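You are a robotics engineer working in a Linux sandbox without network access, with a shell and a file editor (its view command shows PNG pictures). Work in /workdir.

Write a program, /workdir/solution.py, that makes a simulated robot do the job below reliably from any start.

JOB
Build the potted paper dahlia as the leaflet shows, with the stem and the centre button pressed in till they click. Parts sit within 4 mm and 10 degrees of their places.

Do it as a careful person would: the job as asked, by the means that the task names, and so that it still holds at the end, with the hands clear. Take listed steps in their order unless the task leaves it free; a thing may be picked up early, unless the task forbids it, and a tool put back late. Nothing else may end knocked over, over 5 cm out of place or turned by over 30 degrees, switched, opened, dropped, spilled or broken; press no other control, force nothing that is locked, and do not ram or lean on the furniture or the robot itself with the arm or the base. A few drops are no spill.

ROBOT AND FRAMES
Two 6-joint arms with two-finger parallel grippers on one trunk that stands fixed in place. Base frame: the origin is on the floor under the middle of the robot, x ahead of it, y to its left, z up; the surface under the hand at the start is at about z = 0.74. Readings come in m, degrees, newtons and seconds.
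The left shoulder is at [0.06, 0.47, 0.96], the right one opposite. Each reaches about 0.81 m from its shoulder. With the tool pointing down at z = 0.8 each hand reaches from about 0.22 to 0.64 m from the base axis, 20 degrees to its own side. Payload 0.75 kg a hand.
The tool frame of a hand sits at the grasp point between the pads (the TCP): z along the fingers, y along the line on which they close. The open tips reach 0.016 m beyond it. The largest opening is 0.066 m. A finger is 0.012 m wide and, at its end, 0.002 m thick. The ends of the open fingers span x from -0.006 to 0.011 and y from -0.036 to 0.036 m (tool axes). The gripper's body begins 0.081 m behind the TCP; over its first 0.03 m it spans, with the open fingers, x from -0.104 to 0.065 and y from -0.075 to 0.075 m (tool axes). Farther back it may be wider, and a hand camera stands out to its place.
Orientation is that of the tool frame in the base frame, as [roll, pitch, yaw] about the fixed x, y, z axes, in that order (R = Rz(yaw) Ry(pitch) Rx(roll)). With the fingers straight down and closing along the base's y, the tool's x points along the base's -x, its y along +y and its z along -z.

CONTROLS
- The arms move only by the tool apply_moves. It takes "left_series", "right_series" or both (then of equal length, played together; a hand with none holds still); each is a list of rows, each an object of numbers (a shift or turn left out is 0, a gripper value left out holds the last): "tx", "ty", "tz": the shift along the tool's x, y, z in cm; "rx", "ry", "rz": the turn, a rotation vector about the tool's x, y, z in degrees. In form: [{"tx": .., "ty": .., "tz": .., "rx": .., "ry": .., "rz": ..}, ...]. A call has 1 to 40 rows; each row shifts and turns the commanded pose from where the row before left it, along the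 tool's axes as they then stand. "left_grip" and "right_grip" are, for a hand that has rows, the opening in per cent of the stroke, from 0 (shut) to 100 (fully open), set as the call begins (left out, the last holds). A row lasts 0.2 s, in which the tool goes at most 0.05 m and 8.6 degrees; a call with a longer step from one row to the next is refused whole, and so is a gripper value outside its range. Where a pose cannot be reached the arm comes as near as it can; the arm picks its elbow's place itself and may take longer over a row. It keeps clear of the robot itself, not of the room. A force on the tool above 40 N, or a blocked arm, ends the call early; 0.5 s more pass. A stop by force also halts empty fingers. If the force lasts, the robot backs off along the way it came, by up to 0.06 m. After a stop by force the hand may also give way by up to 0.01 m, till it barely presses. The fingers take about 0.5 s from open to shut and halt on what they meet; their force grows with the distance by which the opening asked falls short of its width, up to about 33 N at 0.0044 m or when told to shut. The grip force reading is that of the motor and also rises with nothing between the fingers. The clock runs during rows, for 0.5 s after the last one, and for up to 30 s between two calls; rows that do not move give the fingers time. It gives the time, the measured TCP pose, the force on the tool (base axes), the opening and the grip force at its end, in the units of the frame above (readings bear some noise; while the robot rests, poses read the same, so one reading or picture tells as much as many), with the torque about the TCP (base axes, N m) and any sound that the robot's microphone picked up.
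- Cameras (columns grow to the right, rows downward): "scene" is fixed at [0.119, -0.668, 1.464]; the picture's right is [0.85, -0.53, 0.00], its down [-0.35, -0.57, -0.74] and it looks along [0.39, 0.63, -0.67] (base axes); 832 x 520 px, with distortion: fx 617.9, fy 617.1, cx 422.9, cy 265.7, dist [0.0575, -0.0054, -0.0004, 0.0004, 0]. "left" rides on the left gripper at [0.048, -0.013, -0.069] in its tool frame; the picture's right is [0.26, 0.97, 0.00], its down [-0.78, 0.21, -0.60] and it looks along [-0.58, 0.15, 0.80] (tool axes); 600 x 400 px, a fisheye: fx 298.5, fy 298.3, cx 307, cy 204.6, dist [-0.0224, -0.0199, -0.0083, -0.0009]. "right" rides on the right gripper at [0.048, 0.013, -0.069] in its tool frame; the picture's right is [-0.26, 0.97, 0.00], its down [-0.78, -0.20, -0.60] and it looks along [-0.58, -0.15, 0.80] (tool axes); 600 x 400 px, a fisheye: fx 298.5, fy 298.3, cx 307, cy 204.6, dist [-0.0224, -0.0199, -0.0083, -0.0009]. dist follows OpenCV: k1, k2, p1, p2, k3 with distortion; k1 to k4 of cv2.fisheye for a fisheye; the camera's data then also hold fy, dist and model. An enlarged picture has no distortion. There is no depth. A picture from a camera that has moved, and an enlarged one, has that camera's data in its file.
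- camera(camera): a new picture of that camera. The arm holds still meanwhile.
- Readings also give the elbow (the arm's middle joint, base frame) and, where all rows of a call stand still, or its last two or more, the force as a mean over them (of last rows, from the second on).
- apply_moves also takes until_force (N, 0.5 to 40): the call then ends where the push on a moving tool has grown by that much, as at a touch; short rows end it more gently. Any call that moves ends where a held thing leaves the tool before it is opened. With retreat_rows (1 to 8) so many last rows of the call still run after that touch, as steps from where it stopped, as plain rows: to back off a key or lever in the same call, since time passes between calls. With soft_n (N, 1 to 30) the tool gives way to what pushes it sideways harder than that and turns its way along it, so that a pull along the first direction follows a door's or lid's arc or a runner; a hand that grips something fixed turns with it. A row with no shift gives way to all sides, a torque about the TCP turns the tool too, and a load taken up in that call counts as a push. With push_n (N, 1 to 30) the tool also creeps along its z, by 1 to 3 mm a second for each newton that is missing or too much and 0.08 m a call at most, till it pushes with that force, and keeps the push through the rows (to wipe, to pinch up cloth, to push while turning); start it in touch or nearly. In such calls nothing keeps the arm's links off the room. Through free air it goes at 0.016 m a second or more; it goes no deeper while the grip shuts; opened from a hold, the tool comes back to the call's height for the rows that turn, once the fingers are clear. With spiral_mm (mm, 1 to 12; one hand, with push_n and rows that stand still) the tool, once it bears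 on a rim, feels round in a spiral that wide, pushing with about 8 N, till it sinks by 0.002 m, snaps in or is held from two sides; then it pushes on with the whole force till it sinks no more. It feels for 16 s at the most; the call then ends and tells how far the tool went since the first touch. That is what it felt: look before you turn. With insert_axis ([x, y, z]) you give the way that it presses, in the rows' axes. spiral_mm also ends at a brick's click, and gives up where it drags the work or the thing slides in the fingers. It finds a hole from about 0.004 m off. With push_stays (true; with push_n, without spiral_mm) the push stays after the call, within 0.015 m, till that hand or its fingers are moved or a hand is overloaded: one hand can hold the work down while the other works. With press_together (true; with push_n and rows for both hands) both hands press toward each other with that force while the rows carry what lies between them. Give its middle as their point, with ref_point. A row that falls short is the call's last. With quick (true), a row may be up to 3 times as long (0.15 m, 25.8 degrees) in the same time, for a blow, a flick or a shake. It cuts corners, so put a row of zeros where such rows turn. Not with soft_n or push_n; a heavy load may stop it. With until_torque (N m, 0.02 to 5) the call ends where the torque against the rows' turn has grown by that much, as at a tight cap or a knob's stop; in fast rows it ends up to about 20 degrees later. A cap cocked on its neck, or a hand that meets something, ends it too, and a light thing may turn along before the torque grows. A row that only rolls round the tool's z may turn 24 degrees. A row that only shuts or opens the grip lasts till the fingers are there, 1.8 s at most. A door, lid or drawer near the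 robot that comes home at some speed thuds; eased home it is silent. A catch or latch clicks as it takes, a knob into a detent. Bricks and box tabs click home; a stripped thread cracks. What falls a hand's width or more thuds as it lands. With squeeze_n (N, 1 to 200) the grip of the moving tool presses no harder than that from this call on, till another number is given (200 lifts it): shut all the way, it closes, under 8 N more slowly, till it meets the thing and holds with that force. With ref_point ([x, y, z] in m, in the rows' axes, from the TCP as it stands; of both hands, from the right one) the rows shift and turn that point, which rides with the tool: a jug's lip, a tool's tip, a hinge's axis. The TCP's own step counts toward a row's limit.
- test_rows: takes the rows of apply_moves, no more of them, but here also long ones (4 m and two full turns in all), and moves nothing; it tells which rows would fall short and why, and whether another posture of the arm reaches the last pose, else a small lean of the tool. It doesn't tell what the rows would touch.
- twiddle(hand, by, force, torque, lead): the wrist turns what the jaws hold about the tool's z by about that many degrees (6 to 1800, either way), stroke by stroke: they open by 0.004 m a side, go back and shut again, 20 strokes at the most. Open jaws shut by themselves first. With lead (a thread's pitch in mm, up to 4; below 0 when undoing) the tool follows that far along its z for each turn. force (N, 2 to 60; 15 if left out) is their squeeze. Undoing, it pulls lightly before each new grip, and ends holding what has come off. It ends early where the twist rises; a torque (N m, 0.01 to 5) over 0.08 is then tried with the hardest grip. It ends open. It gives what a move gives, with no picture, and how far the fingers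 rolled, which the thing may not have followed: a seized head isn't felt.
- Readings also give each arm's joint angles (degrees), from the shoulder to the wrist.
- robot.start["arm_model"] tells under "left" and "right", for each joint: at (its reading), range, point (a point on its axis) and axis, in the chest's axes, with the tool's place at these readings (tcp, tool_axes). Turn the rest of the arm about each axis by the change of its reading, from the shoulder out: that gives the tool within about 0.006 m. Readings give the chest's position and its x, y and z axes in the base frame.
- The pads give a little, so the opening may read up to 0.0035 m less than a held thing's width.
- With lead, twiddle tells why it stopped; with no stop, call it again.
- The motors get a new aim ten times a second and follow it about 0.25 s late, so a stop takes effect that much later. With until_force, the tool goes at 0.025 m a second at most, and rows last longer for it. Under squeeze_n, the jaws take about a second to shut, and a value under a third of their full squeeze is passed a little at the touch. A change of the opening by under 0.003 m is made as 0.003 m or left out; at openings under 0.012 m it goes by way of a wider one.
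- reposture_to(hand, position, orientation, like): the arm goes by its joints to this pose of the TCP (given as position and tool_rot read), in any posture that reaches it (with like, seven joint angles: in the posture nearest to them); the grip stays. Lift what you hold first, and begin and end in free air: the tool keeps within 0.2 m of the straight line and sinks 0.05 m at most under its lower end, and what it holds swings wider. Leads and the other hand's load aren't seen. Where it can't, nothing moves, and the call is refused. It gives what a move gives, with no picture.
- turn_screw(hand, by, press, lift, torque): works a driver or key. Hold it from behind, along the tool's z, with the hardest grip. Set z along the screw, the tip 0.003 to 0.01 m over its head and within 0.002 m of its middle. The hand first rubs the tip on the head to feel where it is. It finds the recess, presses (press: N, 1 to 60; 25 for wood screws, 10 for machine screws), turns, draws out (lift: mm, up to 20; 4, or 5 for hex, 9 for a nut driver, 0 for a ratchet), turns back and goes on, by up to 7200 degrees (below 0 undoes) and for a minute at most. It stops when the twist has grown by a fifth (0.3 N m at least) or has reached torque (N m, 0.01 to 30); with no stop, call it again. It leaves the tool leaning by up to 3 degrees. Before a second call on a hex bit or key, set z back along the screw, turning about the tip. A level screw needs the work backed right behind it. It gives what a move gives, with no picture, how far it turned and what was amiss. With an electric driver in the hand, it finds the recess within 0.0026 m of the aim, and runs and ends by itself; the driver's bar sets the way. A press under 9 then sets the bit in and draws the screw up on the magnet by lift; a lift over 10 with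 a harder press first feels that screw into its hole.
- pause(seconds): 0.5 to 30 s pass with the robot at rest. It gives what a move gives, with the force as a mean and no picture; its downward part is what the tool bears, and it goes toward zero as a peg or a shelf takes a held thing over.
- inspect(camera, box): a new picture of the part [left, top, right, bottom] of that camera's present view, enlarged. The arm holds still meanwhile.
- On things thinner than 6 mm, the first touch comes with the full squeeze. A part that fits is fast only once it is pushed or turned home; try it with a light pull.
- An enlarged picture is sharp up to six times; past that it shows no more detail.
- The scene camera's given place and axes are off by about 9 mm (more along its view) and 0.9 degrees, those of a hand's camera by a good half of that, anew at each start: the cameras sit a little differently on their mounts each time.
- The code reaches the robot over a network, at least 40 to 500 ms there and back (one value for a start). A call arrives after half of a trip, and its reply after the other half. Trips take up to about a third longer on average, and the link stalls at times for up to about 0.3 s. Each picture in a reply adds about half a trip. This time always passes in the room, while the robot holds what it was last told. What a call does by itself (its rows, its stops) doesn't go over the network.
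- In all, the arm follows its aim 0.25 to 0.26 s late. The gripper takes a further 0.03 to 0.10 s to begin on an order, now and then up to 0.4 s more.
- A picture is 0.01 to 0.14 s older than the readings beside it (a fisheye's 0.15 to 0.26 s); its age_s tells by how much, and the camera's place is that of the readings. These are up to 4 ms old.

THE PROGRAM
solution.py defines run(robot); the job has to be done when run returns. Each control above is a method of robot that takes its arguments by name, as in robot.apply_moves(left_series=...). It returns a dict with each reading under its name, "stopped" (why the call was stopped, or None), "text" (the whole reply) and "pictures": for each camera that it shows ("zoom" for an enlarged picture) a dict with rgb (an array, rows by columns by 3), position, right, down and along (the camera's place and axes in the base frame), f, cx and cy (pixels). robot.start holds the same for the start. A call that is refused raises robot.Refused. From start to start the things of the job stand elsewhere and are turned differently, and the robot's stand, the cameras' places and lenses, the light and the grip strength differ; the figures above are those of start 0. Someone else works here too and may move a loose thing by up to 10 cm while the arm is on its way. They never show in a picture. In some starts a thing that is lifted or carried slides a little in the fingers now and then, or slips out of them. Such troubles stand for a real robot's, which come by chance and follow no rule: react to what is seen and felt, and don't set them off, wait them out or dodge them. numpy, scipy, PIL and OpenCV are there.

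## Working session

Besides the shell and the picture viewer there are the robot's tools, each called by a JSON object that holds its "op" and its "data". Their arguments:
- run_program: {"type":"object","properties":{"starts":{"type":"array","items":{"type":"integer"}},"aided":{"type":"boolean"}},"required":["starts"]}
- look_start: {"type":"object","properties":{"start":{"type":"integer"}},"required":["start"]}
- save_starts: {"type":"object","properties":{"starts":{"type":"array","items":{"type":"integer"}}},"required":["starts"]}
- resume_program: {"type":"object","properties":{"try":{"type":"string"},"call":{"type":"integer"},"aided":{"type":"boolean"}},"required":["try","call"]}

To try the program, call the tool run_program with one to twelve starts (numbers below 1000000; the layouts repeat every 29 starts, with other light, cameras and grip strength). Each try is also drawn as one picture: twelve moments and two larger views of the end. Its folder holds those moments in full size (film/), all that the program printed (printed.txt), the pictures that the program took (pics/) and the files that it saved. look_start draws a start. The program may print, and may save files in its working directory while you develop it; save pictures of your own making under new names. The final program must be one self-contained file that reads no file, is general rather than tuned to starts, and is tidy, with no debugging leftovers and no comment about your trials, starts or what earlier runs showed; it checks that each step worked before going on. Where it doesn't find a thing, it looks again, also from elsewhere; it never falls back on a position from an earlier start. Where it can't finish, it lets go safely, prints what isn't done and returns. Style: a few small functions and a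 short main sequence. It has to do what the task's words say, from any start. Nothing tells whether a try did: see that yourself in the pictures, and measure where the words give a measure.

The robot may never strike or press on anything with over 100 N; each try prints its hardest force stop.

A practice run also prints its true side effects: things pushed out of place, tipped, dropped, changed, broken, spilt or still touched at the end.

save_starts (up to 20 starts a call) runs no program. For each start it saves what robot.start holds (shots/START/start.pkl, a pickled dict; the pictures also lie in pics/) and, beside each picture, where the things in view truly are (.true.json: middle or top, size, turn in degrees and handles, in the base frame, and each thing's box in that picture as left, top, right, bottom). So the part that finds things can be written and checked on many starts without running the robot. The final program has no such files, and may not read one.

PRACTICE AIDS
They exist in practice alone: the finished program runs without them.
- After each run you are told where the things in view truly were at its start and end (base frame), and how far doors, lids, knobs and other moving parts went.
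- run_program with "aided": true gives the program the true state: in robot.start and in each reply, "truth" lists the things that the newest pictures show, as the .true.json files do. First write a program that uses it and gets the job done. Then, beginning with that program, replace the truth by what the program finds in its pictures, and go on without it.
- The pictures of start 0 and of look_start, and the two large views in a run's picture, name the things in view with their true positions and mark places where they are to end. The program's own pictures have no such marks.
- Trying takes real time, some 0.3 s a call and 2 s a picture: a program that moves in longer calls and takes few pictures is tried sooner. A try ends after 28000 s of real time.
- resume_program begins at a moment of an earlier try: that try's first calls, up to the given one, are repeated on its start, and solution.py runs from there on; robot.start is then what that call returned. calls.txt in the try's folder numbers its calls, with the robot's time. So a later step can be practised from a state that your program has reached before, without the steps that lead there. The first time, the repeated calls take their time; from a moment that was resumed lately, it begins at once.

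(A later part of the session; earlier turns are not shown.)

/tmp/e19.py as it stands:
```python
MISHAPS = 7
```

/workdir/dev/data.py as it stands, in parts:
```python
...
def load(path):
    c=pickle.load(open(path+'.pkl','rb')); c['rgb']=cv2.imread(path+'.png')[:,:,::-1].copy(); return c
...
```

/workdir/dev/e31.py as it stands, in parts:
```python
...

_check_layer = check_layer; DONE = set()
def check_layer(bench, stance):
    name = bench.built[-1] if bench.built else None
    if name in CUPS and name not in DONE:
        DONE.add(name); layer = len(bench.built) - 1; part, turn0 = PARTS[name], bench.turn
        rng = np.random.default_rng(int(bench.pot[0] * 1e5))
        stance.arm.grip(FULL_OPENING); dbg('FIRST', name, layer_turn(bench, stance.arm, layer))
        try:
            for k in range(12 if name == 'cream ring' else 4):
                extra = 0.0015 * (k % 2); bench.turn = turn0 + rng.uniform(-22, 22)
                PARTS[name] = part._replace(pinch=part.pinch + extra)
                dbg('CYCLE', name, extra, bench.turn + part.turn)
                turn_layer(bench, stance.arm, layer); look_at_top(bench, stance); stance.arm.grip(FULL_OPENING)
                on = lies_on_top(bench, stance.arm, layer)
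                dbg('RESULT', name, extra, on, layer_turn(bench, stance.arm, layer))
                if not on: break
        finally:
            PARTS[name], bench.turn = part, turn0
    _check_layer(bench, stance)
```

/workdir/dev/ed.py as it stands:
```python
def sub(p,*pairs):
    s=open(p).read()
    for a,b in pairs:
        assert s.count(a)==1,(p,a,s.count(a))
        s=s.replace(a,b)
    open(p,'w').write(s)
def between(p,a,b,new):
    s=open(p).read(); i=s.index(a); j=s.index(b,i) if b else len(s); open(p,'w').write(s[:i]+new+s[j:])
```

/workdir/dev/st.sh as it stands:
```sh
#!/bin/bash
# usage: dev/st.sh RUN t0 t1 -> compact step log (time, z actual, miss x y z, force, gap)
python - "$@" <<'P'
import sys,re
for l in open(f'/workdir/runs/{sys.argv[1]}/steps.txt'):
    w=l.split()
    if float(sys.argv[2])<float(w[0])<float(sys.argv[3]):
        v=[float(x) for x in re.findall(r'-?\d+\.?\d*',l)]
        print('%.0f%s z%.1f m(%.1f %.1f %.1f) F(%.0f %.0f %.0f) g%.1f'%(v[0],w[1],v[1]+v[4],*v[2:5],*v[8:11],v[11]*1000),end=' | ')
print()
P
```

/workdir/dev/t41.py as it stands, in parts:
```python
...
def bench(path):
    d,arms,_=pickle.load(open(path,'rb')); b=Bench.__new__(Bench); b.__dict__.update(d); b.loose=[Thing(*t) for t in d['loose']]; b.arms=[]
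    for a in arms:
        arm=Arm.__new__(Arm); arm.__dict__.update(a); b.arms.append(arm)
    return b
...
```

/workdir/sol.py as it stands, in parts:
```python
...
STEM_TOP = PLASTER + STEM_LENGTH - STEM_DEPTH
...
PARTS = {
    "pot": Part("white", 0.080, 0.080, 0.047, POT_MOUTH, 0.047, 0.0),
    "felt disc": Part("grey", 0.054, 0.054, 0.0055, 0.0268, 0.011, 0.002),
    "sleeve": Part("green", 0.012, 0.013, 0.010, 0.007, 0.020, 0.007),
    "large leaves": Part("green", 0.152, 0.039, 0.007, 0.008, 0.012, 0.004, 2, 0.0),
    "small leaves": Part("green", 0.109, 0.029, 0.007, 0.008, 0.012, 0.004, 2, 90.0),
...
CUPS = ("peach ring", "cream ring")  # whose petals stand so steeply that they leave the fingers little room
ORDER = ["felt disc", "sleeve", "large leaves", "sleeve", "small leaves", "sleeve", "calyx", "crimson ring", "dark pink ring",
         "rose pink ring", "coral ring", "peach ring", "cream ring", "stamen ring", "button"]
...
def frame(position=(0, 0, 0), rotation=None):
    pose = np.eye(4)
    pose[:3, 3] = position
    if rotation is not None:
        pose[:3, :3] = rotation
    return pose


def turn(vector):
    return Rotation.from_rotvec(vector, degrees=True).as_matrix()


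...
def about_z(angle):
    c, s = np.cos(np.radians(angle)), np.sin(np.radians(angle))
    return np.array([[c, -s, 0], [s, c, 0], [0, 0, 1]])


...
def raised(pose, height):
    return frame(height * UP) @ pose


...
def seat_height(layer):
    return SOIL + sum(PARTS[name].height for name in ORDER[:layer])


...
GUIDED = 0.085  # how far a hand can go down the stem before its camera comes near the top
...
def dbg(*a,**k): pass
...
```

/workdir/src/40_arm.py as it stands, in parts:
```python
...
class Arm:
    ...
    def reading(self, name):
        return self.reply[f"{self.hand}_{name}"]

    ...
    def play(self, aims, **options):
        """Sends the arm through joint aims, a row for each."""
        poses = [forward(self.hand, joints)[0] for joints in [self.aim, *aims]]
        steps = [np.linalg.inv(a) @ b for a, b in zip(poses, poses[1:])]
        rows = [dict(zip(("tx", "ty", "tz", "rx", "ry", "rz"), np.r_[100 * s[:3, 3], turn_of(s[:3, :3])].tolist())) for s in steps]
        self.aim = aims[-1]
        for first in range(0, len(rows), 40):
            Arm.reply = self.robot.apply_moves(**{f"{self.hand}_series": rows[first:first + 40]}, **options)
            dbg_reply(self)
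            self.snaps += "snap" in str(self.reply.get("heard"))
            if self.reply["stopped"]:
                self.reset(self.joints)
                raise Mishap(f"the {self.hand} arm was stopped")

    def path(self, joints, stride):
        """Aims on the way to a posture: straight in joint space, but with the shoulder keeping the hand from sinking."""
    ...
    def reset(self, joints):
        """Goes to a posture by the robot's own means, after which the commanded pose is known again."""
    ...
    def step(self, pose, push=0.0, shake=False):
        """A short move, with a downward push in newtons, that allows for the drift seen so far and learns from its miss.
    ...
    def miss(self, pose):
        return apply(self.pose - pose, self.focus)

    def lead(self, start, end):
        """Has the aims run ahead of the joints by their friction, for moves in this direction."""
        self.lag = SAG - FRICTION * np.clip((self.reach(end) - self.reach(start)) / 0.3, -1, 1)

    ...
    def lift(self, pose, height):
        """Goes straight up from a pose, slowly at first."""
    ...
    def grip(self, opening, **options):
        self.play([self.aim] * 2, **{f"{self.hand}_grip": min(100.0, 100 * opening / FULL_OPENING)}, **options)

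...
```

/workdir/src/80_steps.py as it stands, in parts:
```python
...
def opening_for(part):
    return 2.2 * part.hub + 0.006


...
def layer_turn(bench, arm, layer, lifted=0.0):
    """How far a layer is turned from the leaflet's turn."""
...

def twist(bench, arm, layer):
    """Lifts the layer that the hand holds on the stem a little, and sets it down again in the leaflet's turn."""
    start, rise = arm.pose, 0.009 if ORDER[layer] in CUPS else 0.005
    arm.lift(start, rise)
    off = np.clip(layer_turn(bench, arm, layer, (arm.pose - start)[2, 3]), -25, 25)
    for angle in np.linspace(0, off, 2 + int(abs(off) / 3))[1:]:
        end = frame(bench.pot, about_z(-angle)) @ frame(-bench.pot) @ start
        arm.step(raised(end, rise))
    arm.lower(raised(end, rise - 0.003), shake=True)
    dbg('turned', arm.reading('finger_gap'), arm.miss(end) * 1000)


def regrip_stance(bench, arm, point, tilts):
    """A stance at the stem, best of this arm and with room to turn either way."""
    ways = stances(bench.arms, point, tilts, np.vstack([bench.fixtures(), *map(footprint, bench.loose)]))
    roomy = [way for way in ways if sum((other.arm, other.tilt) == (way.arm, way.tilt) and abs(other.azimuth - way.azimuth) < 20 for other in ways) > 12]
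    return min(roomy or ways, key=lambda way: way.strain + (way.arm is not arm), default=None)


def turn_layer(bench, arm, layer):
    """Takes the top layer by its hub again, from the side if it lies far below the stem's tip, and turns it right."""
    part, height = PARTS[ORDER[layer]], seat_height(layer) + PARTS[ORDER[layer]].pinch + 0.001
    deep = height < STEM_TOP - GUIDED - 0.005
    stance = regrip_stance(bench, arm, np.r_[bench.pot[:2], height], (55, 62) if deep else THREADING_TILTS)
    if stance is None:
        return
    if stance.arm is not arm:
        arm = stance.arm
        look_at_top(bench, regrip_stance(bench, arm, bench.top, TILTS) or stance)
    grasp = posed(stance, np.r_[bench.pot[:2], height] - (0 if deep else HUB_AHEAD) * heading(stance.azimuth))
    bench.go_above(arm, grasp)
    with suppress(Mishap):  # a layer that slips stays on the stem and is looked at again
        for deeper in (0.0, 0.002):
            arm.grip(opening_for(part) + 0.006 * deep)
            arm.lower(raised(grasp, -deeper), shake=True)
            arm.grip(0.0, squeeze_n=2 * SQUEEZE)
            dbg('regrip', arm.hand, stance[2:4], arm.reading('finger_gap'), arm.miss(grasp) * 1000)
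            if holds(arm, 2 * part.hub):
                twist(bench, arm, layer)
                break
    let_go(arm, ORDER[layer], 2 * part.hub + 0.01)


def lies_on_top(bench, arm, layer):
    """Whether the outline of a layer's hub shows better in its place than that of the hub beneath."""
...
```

```bash
cd /workdir; dev/st.sh 051_start147 2955 2990; echo; dev/st.sh 051_start147 3008 3040; echo;  dev/st.sh 051_start157 1800 1840; python - <<'E'
import re,glob,numpy as np,pickle,os
z=[]
for d in sorted(glob.glob('runs/051_*')):
    L=open(d+'/out.txt').read().split('\n'); s=''; on=False; last=None
    for l in L:
        if 'FIRST cream' in l: on=True
        if on and ' turned ' in l: z.append(float(l.strip(' ]').split()[-1]))
        if on and '_seated name cream' in l:
            t=pickle.load(open(d+'/v/'+l.split()[1][:3]+'.truth','rb')); t=t['things'] if isinstance(t,dict) else t
            y={x['name'][:5]:x['yaw'] for x in t}; p=y.get('peach')
            if last is not None and p is not None and abs(p-last[0])>2.5: s+=' [t%s pe%+d cr%+d rel%d z%s]'%(l.split()[0],p-last[0],y['cream']-last[1],(last[1]-last[0]+22.5)%45-22.5,re.search(r'(\d+)\] yaw',l).group(1))
            if p is not None and 'cream' in y: last=(p,y['cream'])
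    print(d[-3:],s)
print(np.percentile(z,[0,10,25,50,75,90,100]))
E
```

```text
2956l z984.2 m(-0.1 -1.0 -2.3) F(2 -1 1) g26.1 | 2957l z974.9 m(0.3 -1.1 -0.4) F(1 -2 3) g26.1 | 2958l z966.7 m(0.0 0.1 -1.1) F(1 -1 1) g26.1 | 2960l z962.2 m(0.2 0.0 -0.5) F(1 -1 2) g26.1 | 2961l z958.3 m(0.7 0.3 -1.1) F(1 -2 2) g26.1 | 2962l z955.1 m(-0.3 0.2 -2.0) F(1 -2 2) g25.9 | 2964l z955.1 m(0.5 0.1 -0.3) F(-1 1 1) g25.9 | 2965l z954.4 m(1.2 -0.3 0.7) F(2 -2 6) g25.8 | 2967l z954.4 m(1.2 -1.0 1.9) F(2 -3 7) g25.4 | 2970l z955.9 m(-0.6 -0.1 -0.6) F(0 -1 -1) g16.0 | 2971l z959.5 m(-0.5 -0.2 -2.0) F(-1 0 -2) g16.0 | 2972l z965.4 m(-0.1 0.1 3.9) F(-2 2 -2) g16.0 | 2973l z973.2 m(-0.3 0.6 11.7) F(-5 5 -2) g16.0 | 2974l z970.1 m(0.0 0.1 8.6) F(-6 5 -1) g16.0 | 2975l z966.8 m(-0.3 0.4 5.3) F(-5 6 -1) g16.0 | 2976l z965.2 m(-0.3 0.6 3.7) F(-4 5 -2) g16.0 | 2977l z964.1 m(0.1 -0.1 2.6) F(-4 6 -1) g16.0 | 2978l z962.5 m(0.0 0.2 1.0) F(-4 6 -1) g16.0 | 2980l z952.6 m(1.6 -0.8 -8.2) F(0 -0 4) g16.0 | 2981l z952.1 m(2.0 -1.5 -6.3) F(-0 -0 7) g16.0 | 2985l z956.6 m(-0.6 -0.4 1.0) F(2 -2 -0) g23.4 | 2986l z956.8 m(-1.0 0.1 -4.8) F(1 -1 -2) g23.4 | 2988l z958.5 m(-0.1 -0.1 -2.2) F(1 -1 -2) g19.4 | 2989l z962.9 m(-0.4 0.3 -3.9) F(-1 1 -2) g19.4 | 

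3009l z974.4 m(0.8 0.6 -0.0) F(-0 0 2) g26.2 | 3010l z966.7 m(0.4 0.5 -0.0) F(0 0 1) g26.2 | 3012l z960.6 m(-0.0 0.0 -0.9) F(1 -2 2) g26.2 | 3013l z957.8 m(0.3 0.5 -0.2) F(-0 1 0) g26.2 | 3015l z955.3 m(0.3 0.1 -0.4) F(0 -0 2) g26.2 | 3016l z954.8 m(0.5 -0.4 0.8) F(0 -0 5) g25.9 | 3017l z954.8 m(1.1 -0.5 2.5) F(2 -3 6) g25.9 | 3019l z954.3 m(1.2 -1.0 3.3) F(-0 1 5) g25.6 | 3022l z951.4 m(-0.9 0.4 -3.7) F(2 -1 -2) g17.0 | 3022l z956.0 m(-1.1 0.1 -4.1) F(0 1 -3) g17.0 | 3024l z964.0 m(-0.5 0.9 3.9) F(-0 1 -2) g17.0 | 3025l z971.5 m(0.2 0.3 11.4) F(-4 5 -1) g17.0 | 3026l z970.3 m(-0.4 0.8 10.2) F(-5 5 -1) g17.0 | 3027l z966.2 m(0.0 0.3 6.2) F(-4 5 -2) g17.0 | 3028l z953.6 m(0.3 0.4 -9.6) F(-2 2 0) g17.0 | 3030l z952.6 m(0.0 -0.1 -8.7) F(1 -0 1) g17.0 | 3031l z952.4 m(0.2 0.3 -7.1) F(0 -0 1) g17.0 | 3032l z952.6 m(0.5 -0.3 -4.5) F(-1 1 1) g17.0 | 3035l z956.9 m(-0.4 -0.7 0.4) F(2 -2 -2) g21.0 | 3036l z958.4 m(0.0 -0.2 -4.1) F(1 0 -4) g21.0 | 3039l z962.3 m(-0.7 -0.3 -0.1) F(-1 1 0) g19.8 | 3040l z968.6 m(-0.3 -0.3 0.2) F(-1 0 -4) g19.8 | 

1801r z958.6 m(0.5 0.4 0.8) F(-0 -1 0) g27.0 | 1803r z954.2 m(0.2 -0.1 -1.4) F(-0 -0 5) g26.0 | 1805r z954.4 m(0.6 0.5 0.4) F(-2 -2 2) g25.7 | 1806r z954.5 m(0.8 0.7 2.2) F(1 2 4) g26.0 | 1807r z953.6 m(1.2 1.5 2.6) F(2 1 8) g25.2 | 1810r z951.5 m(-0.6 -1.1 -3.0) F(1 1 -2) g16.1 | 1811r z958.1 m(0.2 -0.2 -1.4) F(-0 0 -3) g16.1 | 1812r z962.1 m(2.3 1.4 2.6) F(5 4 -0) g16.1 | 1813r z962.4 m(2.0 1.2 2.9) F(5 5 -1) g16.1 | 1814r z962.2 m(1.6 0.2 2.7) F(4 4 1) g16.1 | 1815r z961.3 m(1.2 0.5 1.8) F(4 5 1) g16.1 | 1816r z960.9 m(1.3 0.4 1.4) F(5 5 0) g16.1 | 1816r z960.8 m(0.8 0.0 1.3) F(4 4 1) g16.1 | 1817r z959.8 m(0.0 -0.2 0.3) F(5 5 -0) g16.1 | 1818r z959.5 m(0.6 0.0 0.1) F(4 5 2) g16.1 | 1819r z952.5 m(-1.7 -0.8 -5.4) F(2 2 1) g16.1 | 1821r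 z951.4 m(-2.0 -1.7 -5.1) F(1 -0 0) g16.1 | 1823r z953.5 m(-0.1 -0.2 -3.2) F(1 1 -4) g21.1 | 1824r z960.9 m(-0.1 0.2 -1.8) F(-1 0 -3) g21.3 | 1826r z962.8 m(0.8 -0.5 -2.1) F(0 -1 -3) g18.2 | 1827r z967.8 m(-0.2 -0.9 -3.1) F(0 0 -3) g18.2 | 1828r z978.7 m(0.5 -0.5 -2.2) F(0 1 -3) g18.2 | 1828r z999.9 m(1.0 -0.1 -1.0) F(1 0 -4) g18.2 | 1830r z1024.6 m(0.8 0.8 -0.4) F(0 1 -2) g18.2 | 
146  [t2458 pe+7 cr-18 rel8 z962] [t2847 pe-4 cr-13 rel-7 z960] [t2940 pe+9 cr+25 rel-16 z955] [t2972 pe+5 cr+5 rel0 z956] [t2999 pe-8 cr-8 rel0 z956]
147  [t2841 pe+3 cr+19 rel-16 z955] [t2918 pe-3 cr-16 rel-8 z961]
148  [t2201 pe-3 cr-16 rel-7 z962]
149  [t2149 pe-4 cr-13 rel-22 z962]
150  [t2274 pe-3 cr-6 rel-9 z964]
151 
152  [t3179 pe+4 cr+16 rel12 z965]
153  [t2539 pe-8 cr+11 rel2 z956] [t2651 pe+3 cr+23 rel12 z955]
154  [t2557 pe+3 cr+15 rel7 z960]
156  [t2674 pe-5 cr+13 rel21 z955] [t2960 pe-17 cr-18 rel3 z962]
157  [t1947 pe-6 cr-22 rel12 z964]
158  [t2534 pe-7 cr+8 rel-7 z955]
[-0.6   -0.066  0.42   2.49   4.     5.12   6.28 ]
```

```bash
cd /workdir; dev/st.sh 051_start158 464 505; echo; dev/st.sh 051_start156 343 385; echo; grep -n "" runs/051_start158/calls.txt | awk '$2>474 && $2<497 {printf "%s %s, ", $2,$4}'; grep -A3 "585 survey" runs/051_start158/out.txt | head -3; grep -E "felt" runs/051_start158/out.txt | head
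```

```text
464l z743.3 m(1.2 -0.2 1.1) F(-0 1 1) g64.8 | 467l z746.0 m(-1.8 1.2 -0.3) F(2 -2 -4) g53.0 | 468l z751.8 m(-1.9 1.5 -0.5) F(1 -2 -4) g53.0 | 468l z761.4 m(-1.3 1.1 -0.9) F(2 -2 -3) g53.0 | 469l z781.4 m(-1.2 0.8 -0.9) F(2 -3 -3) g53.0 | 471l z782.7 m(-1.6 0.9 0.4) F(1 -1 -2) g53.0 | 472l z818.5 m(-3.1 2.6 -3.8) F(-0 -1 -3) g53.0 | 473l z881.0 m(-2.2 1.9 -1.3) F(0 0 -3) g53.0 | 475l z941.4 m(-1.7 1.4 -0.9) F(-0 -1 -3) g53.0 | 479l z1026.5 m(0.2 1.1 1.5) F(0 -1 -2) g0.0 | 482l z972.7 m(3.8 -2.4 4.5) F(0 0 2) g0.0 | 483l z912.0 m(2.2 -3.5 3.8) F(0 -1 2) g0.0 | 484l z856.3 m(2.4 -3.4 2.8) F(0 -0 3) g0.0 | 485l z818.7 m(2.4 -2.3 1.9) F(-0 -1 1) g0.0 | 486l z793.5 m(2.1 -1.7 1.2) F(-0 -0 3) g0.0 | 487l z775.3 m(3.1 -1.1 -0.4) F(1 0 2) g0.0 | 488l z763.6 m(1.9 -0.9 -1.1) F(0 -1 2) g0.0 | 488l z756.9 m(1.1 -0.3 -0.4) F(1 -0 2) g0.0 | 489l z751.6 m(0.3 0.4 -0.8) F(0 1 2) g0.0 | 490l z751.3 m(0.5 -0.5 2.2) F(-2 2 7) g0.0 | 491l z751.4 m(1.1 -1.1 4.6) F(-2 6 13) g0.0 | 492l z751.2 m(1.4 -1.5 6.1) F(-5 10 22) g0.0 | 492l z751.0 m(1.9 -2.4 7.6) F(-6 11 26) g0.0 | 493l z750.9 m(2.2 -2.9 8.6) F(-6 13 30) g0.0 | 498l z756.6 m(1.1 -0.5 0.8) F(3 -2 -3) g10.0 | 498l z761.7 m(0.3 0.0 -0.2) F(2 -2 -3) g10.0 | 499l z771.6 m(0.5 -0.3 -0.3) F(2 -2 -4) g10.0 | 500l z792.6 m(0.7 -0.4 0.7) F(3 -2 -2) g10.0 | 501l z829.3 m(-2.6 2.6 -2.6) F(0 -0 -3) g10.0 | 503l z889.8 m(-1.9 1.9 -2.1) F(1 -0 -2) g10.0 | 504l z951.2 m(-0.2 1.8 -0.7) F(1 -1 -2) g10.0 | 

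344l z742.5 m(0.0 2.2 -3.1) F(2 -4 -2) g53.4 | 345l z742.8 m(-1.5 4.2 -8.8) F(2 -3 -4) g53.1 | 346l z754.0 m(-1.8 4.8 -7.6) F(0 -2 -3) g53.1 | 347l z775.6 m(-0.7 3.4 -6.0) F(1 -1 -2) g53.1 | 349l z777.0 m(0.5 1.8 -4.6) F(3 -6 -3) g53.1 | 350l z812.0 m(-1.2 3.1 -9.6) F(0 -1 -2) g53.1 | 352l z873.7 m(-0.6 2.4 -7.9) F(1 -1 -3) g53.1 | 353l z936.3 m(-0.2 -0.4 -5.3) F(0 -1 -2) g53.1 | 360l z1025.3 m(1.0 -0.5 0.3) F(1 -3 2) g6.0 | 

474.7 apply_moves, 476.4 apply_moves, 477.2 reposture_to, 478.0 reposture_to, 478.7 apply_moves, 479.7 apply_moves, 480.5 reposture_to, 481.7 apply_moves, 483.0 apply_moves, 484.2 apply_moves, 485.2 apply_moves, 486.1 apply_moves, 486.9 apply_moves, 487.7 apply_moves, 488.4 apply_moves, 489.2 apply_moves, 490.0 apply_moves, 490.8 apply_moves, 491.5 apply_moves, 492.3 apply_moves, 493.1 apply_moves, 493.9 apply_moves, 495.1 reposture_to, 495.9 reposture_to, 496.9 apply_moves, 585 survey [0.48 0.07 0.79] [0.61 0.13 0.74] 
   sleeve [383.56  19.31 760.  ] 0 32 
   sleeve [305.37 -22.3  760.  ] 0 30 
   felt disc [302.5 202.6 751. ] 0 15 
281 === thread felt disc left -106.8 30 -72.6 30 0.3875 0.0125
311 026_hover name felt disc shows 0.1156 off [-3.03 -3.57  0.15] T TRUE felt [288 107 745] yaw 168.0 tilt 0
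311 MISHAP the felt disc is not in its place
   felt disc [288.91 107.6  751.  ] 0 21 
395 leaning felt disc [289.62 107.2  750.  ] [ 0.64 -1.15  0.  ] 1.407 1.26 1.592 15
395 === thread felt disc left -110.7 30 -72.54 30 0.3125 0.0125
455 046_hover name felt disc shows 1.765 off [-1.28  0.76  1.32] T TRUE felt [288 107 745] yaw 168.0 tilt 0
469 047_hold shows 1.88 through 1.333 moved [ 0.82 -0.6   0.1 ] at [ 6.41  0.3  -5.96] T TRUE felt [287 108 785] yaw 169.0 tilt 1
   felt disc [282.87  90.57 751.  ] 0 25 
```

```bash
cd /workdir; python - <<'E'
import sys; sys.path.insert(0,'dev')
from ed import *
between('src/80_steps.py','def twist(','def regrip_stance(','''def twist(bench, arm, layer):
    """Lifts the layer that the hand holds on the stem clear of the one beneath, and gives it the leaflet's turn."""
    start, rise = arm.pose, 0.008 if ORDER[layer] in CUPS else 0.005
    arm.lift(start, rise)
    off = np.clip(layer_turn(bench, arm, layer, (arm.pose - start)[2, 3]), -25, 25)
    poses = [frame(bench.pot, about_z(-angle)) @ frame(-bench.pot) @ start for angle in np.linspace(0, off, 2 + int(abs(off) / 3))]
    arm.lead(start, poses[-1])
    for pose in poses[1:]:
        arm.step(raised(pose, rise))
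    arm.lift(poses[-1], rise)
    dbg('turned', arm.reading('finger_gap'), arm.miss(poses[-1]) * 1000)


''')
sub('src/80_steps.py',
 ('''    part, height = PARTS[ORDER[layer]], seat_height(layer) + PARTS[ORDER[layer]].pinch + 0.001
    deep = height < STEM_TOP - GUIDED - 0.005
''','''    part, cup = PARTS[ORDER[layer]], ORDER[layer] in CUPS
    height = seat_height(layer) + part.pinch + (0.0025 if cup else 0.001)
    deep = height < STEM_TOP - GUIDED - 0.005
'''),
 ('''            arm.grip(opening_for(part) + 0.006 * deep)''','''            arm.grip(opening_for(part) + 0.006 * deep - 0.003 * cup)'''))
sub('src/40_arm.py',
 ('''            if self.reply["stopped"]:
                self.reset(self.joints)''','''            if self.reply["stopped"]:
                if "left the tool" in self.reply["stopped"]:
                    self.origin = None
                self.reset(self.joints)'''))
sub('dev/e31.py',
 ("    if name in CUPS and name not in DONE:","    if name in CYC and name not in DONE:"),
 ("_check_layer = check_layer; DONE = set()","_check_layer = check_layer; DONE = set(); CYC = {'small leaves': 1, 'calyx': 1, 'crimson ring': 1, 'rose pink ring': 1, 'peach ring': 2, 'cream ring': 6}"),
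 ("range(12 if name == 'cream ring' else 4)","range(CYC[name])"),
 ("extra = 0.0015 * (k % 2); bench.turn = turn0 + rng.uniform(-22, 22)","extra = 0; bench.turn = turn0 + rng.uniform(-13, 13)"),
 ("int(bench.pot[0] * 1e5))","int(bench.pot[0] * 1e5) + layer)"),
 ("on = lies_on_top(bench, stance.arm, layer)","on = layer < 7 or lies_on_top(bench, stance.arm, layer)"))
E
grep -n "origin" src/*.py
```

```text
src/40_arm.py:28:        self.origin = None  # the pose in which it took what it holds
src/40_arm.py:89:                    self.origin = None
src/40_arm.py:116:        self.play([*self.path(joints - SAG, 0.045 if self.origin is None else 0.02), joints - SAG])
src/40_arm.py:178:        pose, self.origin, self.focus = self.pose, None, np.zeros(3)
src/80_steps.py:50:    arm.origin = grasp
src/80_steps.py:107:            arm.origin, hold, arm.focus = arm.origin @ hold @ np.linalg.inv(seen), seen, seen[:3, 3]
src/80_steps.py:120:    bench.planted, arm.origin = True, None
src/80_steps.py:241:    arm.origin = grasp
src/80_steps.py:251:        arm.lift(arm.origin, 0.6 * rise)
src/80_steps.py:252:        arm.origin = frame(shift) @ arm.origin
src/80_steps.py:253:        arm.step(raised(arm.origin, rise))
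src/80_steps.py:255:        arm.lift(arm.origin, 0.04)
src/80_steps.py:257:    arm.lift(arm.origin, TRAVEL - arm.origin[2, 3])
src/80_steps.py:457:    bench.loose, arm.origin = [t for t in bench.loose if t is not thing], None
src/90_main.py:13:        if arm.origin is not None and arm.reading("finger_gap") > 0.004:
src/90_main.py:15:            put_down(bench, arm, arm.origin)
src/90_main.py:16:        elif arm.origin is not None or arm.pose[2, 3] < TRAVEL - 0.012:
```

```bash
cd /workdir; python - <<'E'
import sys; sys.path.insert(0,'dev')
from ed import *
sub('src/40_arm.py',
 ('''                if "left the tool" in self.reply["stopped"]:
                    self.origin = None
''',''))
sub('src/90_main.py',
 ('''        if arm.origin is not None and arm.reading("finger_gap") > 0.004:''','''        if arm.origin is not None:
            arm.grip(0.0)  # fingers that have lost their part take a while to shut
        if arm.origin is not None and arm.reading("finger_gap") > 0.004:'''))
E
sed -n '/^def twist/,/^def thread/p' src/80_steps.py; dev/build.sh dev/dbg.py dev/e19.py dev/e31.py
```

```text
def twist(bench, arm, layer):
    """Lifts the layer that the hand holds on the stem clear of the one beneath, and gives it the leaflet's turn."""
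    start, rise = arm.pose, 0.008 if ORDER[layer] in CUPS else 0.005
    arm.lift(start, rise)
    off = np.clip(layer_turn(bench, arm, layer, (arm.pose - start)[2, 3]), -25, 25)
    poses = [frame(bench.pot, about_z(-angle)) @ frame(-bench.pot) @ start for angle in np.linspace(0, off, 2 + int(abs(off) / 3))]
    arm.lead(start, poses[-1])
    for pose in poses[1:]:
        arm.step(raised(pose, rise))
    arm.lift(poses[-1], rise)
    dbg('turned', arm.reading('finger_gap'), arm.miss(poses[-1]) * 1000)


def regrip_stance(bench, arm, point, tilts):
    """A stance at the stem, best of this arm and with room to turn either way."""
    ways = stances(bench.arms, point, tilts, np.vstack([bench.fixtures(), *map(footprint, bench.loose)]))
    roomy = [way for way in ways if sum((other.arm, other.tilt) == (way.arm, way.tilt) and abs(other.azimuth - way.azimuth) < 20 for other in ways) > 12]
    return min(roomy or ways, key=lambda way: way.strain + (way.arm is not arm), default=None)


def turn_layer(bench, arm, layer):
    """Takes the top layer by its hub again, from the side if it lies far below the stem's tip, and turns it right."""
    part, cup = PARTS[ORDER[layer]], ORDER[layer] in CUPS
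    height = seat_height(layer) + part.pinch + (0.0025 if cup else 0.001)
    deep = height < STEM_TOP - GUIDED - 0.005
    stance = regrip_stance(bench, arm, np.r_[bench.pot[:2], height], (55, 62) if deep else THREADING_TILTS)
    if stance is None:
        return
    if stance.arm is not arm:
        arm = stance.arm
        look_at_top(bench, regrip_stance(bench, arm, bench.top, TILTS) or stance)
    grasp = posed(stance, np.r_[bench.pot[:2], height] - (0 if deep else HUB_AHEAD) * heading(stance.azimuth))
    bench.go_above(arm, grasp)
    with suppress(Mishap):  # a layer that slips stays on the stem and is looked at again
        for deeper in (0.0, 0.002):
            arm.grip(opening_for(part) + 0.006 * deep - 0.003 * cup)
            arm.lower(raised(grasp, -deeper), shake=True)
            arm.grip(0.0, squeeze_n=2 * SQUEEZE)
            dbg('regrip', arm.hand, stance[2:4], arm.reading('finger_gap'), arm.miss(grasp) * 1000)
            if holds(arm, 2 * part.hub):
                twist(bench, arm, layer)
                break
    let_go(arm, ORDER[layer], 2 * part.hub + 0.01)


def lies_on_top(bench, arm, layer):
    """Whether the outline of a layer's hub shows better in its place than that of the hub beneath."""
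    view = arm.zoom(np.r_[bench.pot[:2], seat_height(layer + 1)], 0.03)
    own, beneath = (max(find_circles(view, np.r_[bench.pot[:2], seat_height(each + 1) + rise], 0.003, (PARTS[ORDER[each]].hub,))[1]
                        for rise in np.linspace(-0.003, 0.003, 7)) for each in (layer, layer - 1))
    dbg_view('ontop', view, name=ORDER[layer], own=own, beneath=beneath)
    return own > beneath


def check_layer(bench, stance):
    """Makes sure that the top layer is there, and turns it right. The large leaves set the flower's turn for as long as they show."""
    layer, leaves = len(bench.built) - 1, ORDER.index("large leaves")
    for limit in (5, 5, 5, 6.5, 8) if layer >= leaves else ():
        stance.arm.grip(FULL_OPENING)
        if layer < ORDER.index("crimson ring"):
            bench.turn += layer_turn(bench, stance.arm, leaves)
        elif not lies_on_top(bench, stance.arm, layer):
            bench.count_out()
            raise Mishap(f"the {ORDER[layer]} is not on the stem")
        if layer == leaves or not PARTS[ORDER[layer]].tips or abs(layer_turn(bench, stance.arm, layer)) < limit:
            break
        if limit == 8:
            raise Mishap(f"the {ORDER[layer]} is not turned as the leaflet shows")
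        turn_layer(bench, stance.arm, layer)
        look_at_top(bench, stance)


def thread(bench, thing, taking, putting):
```

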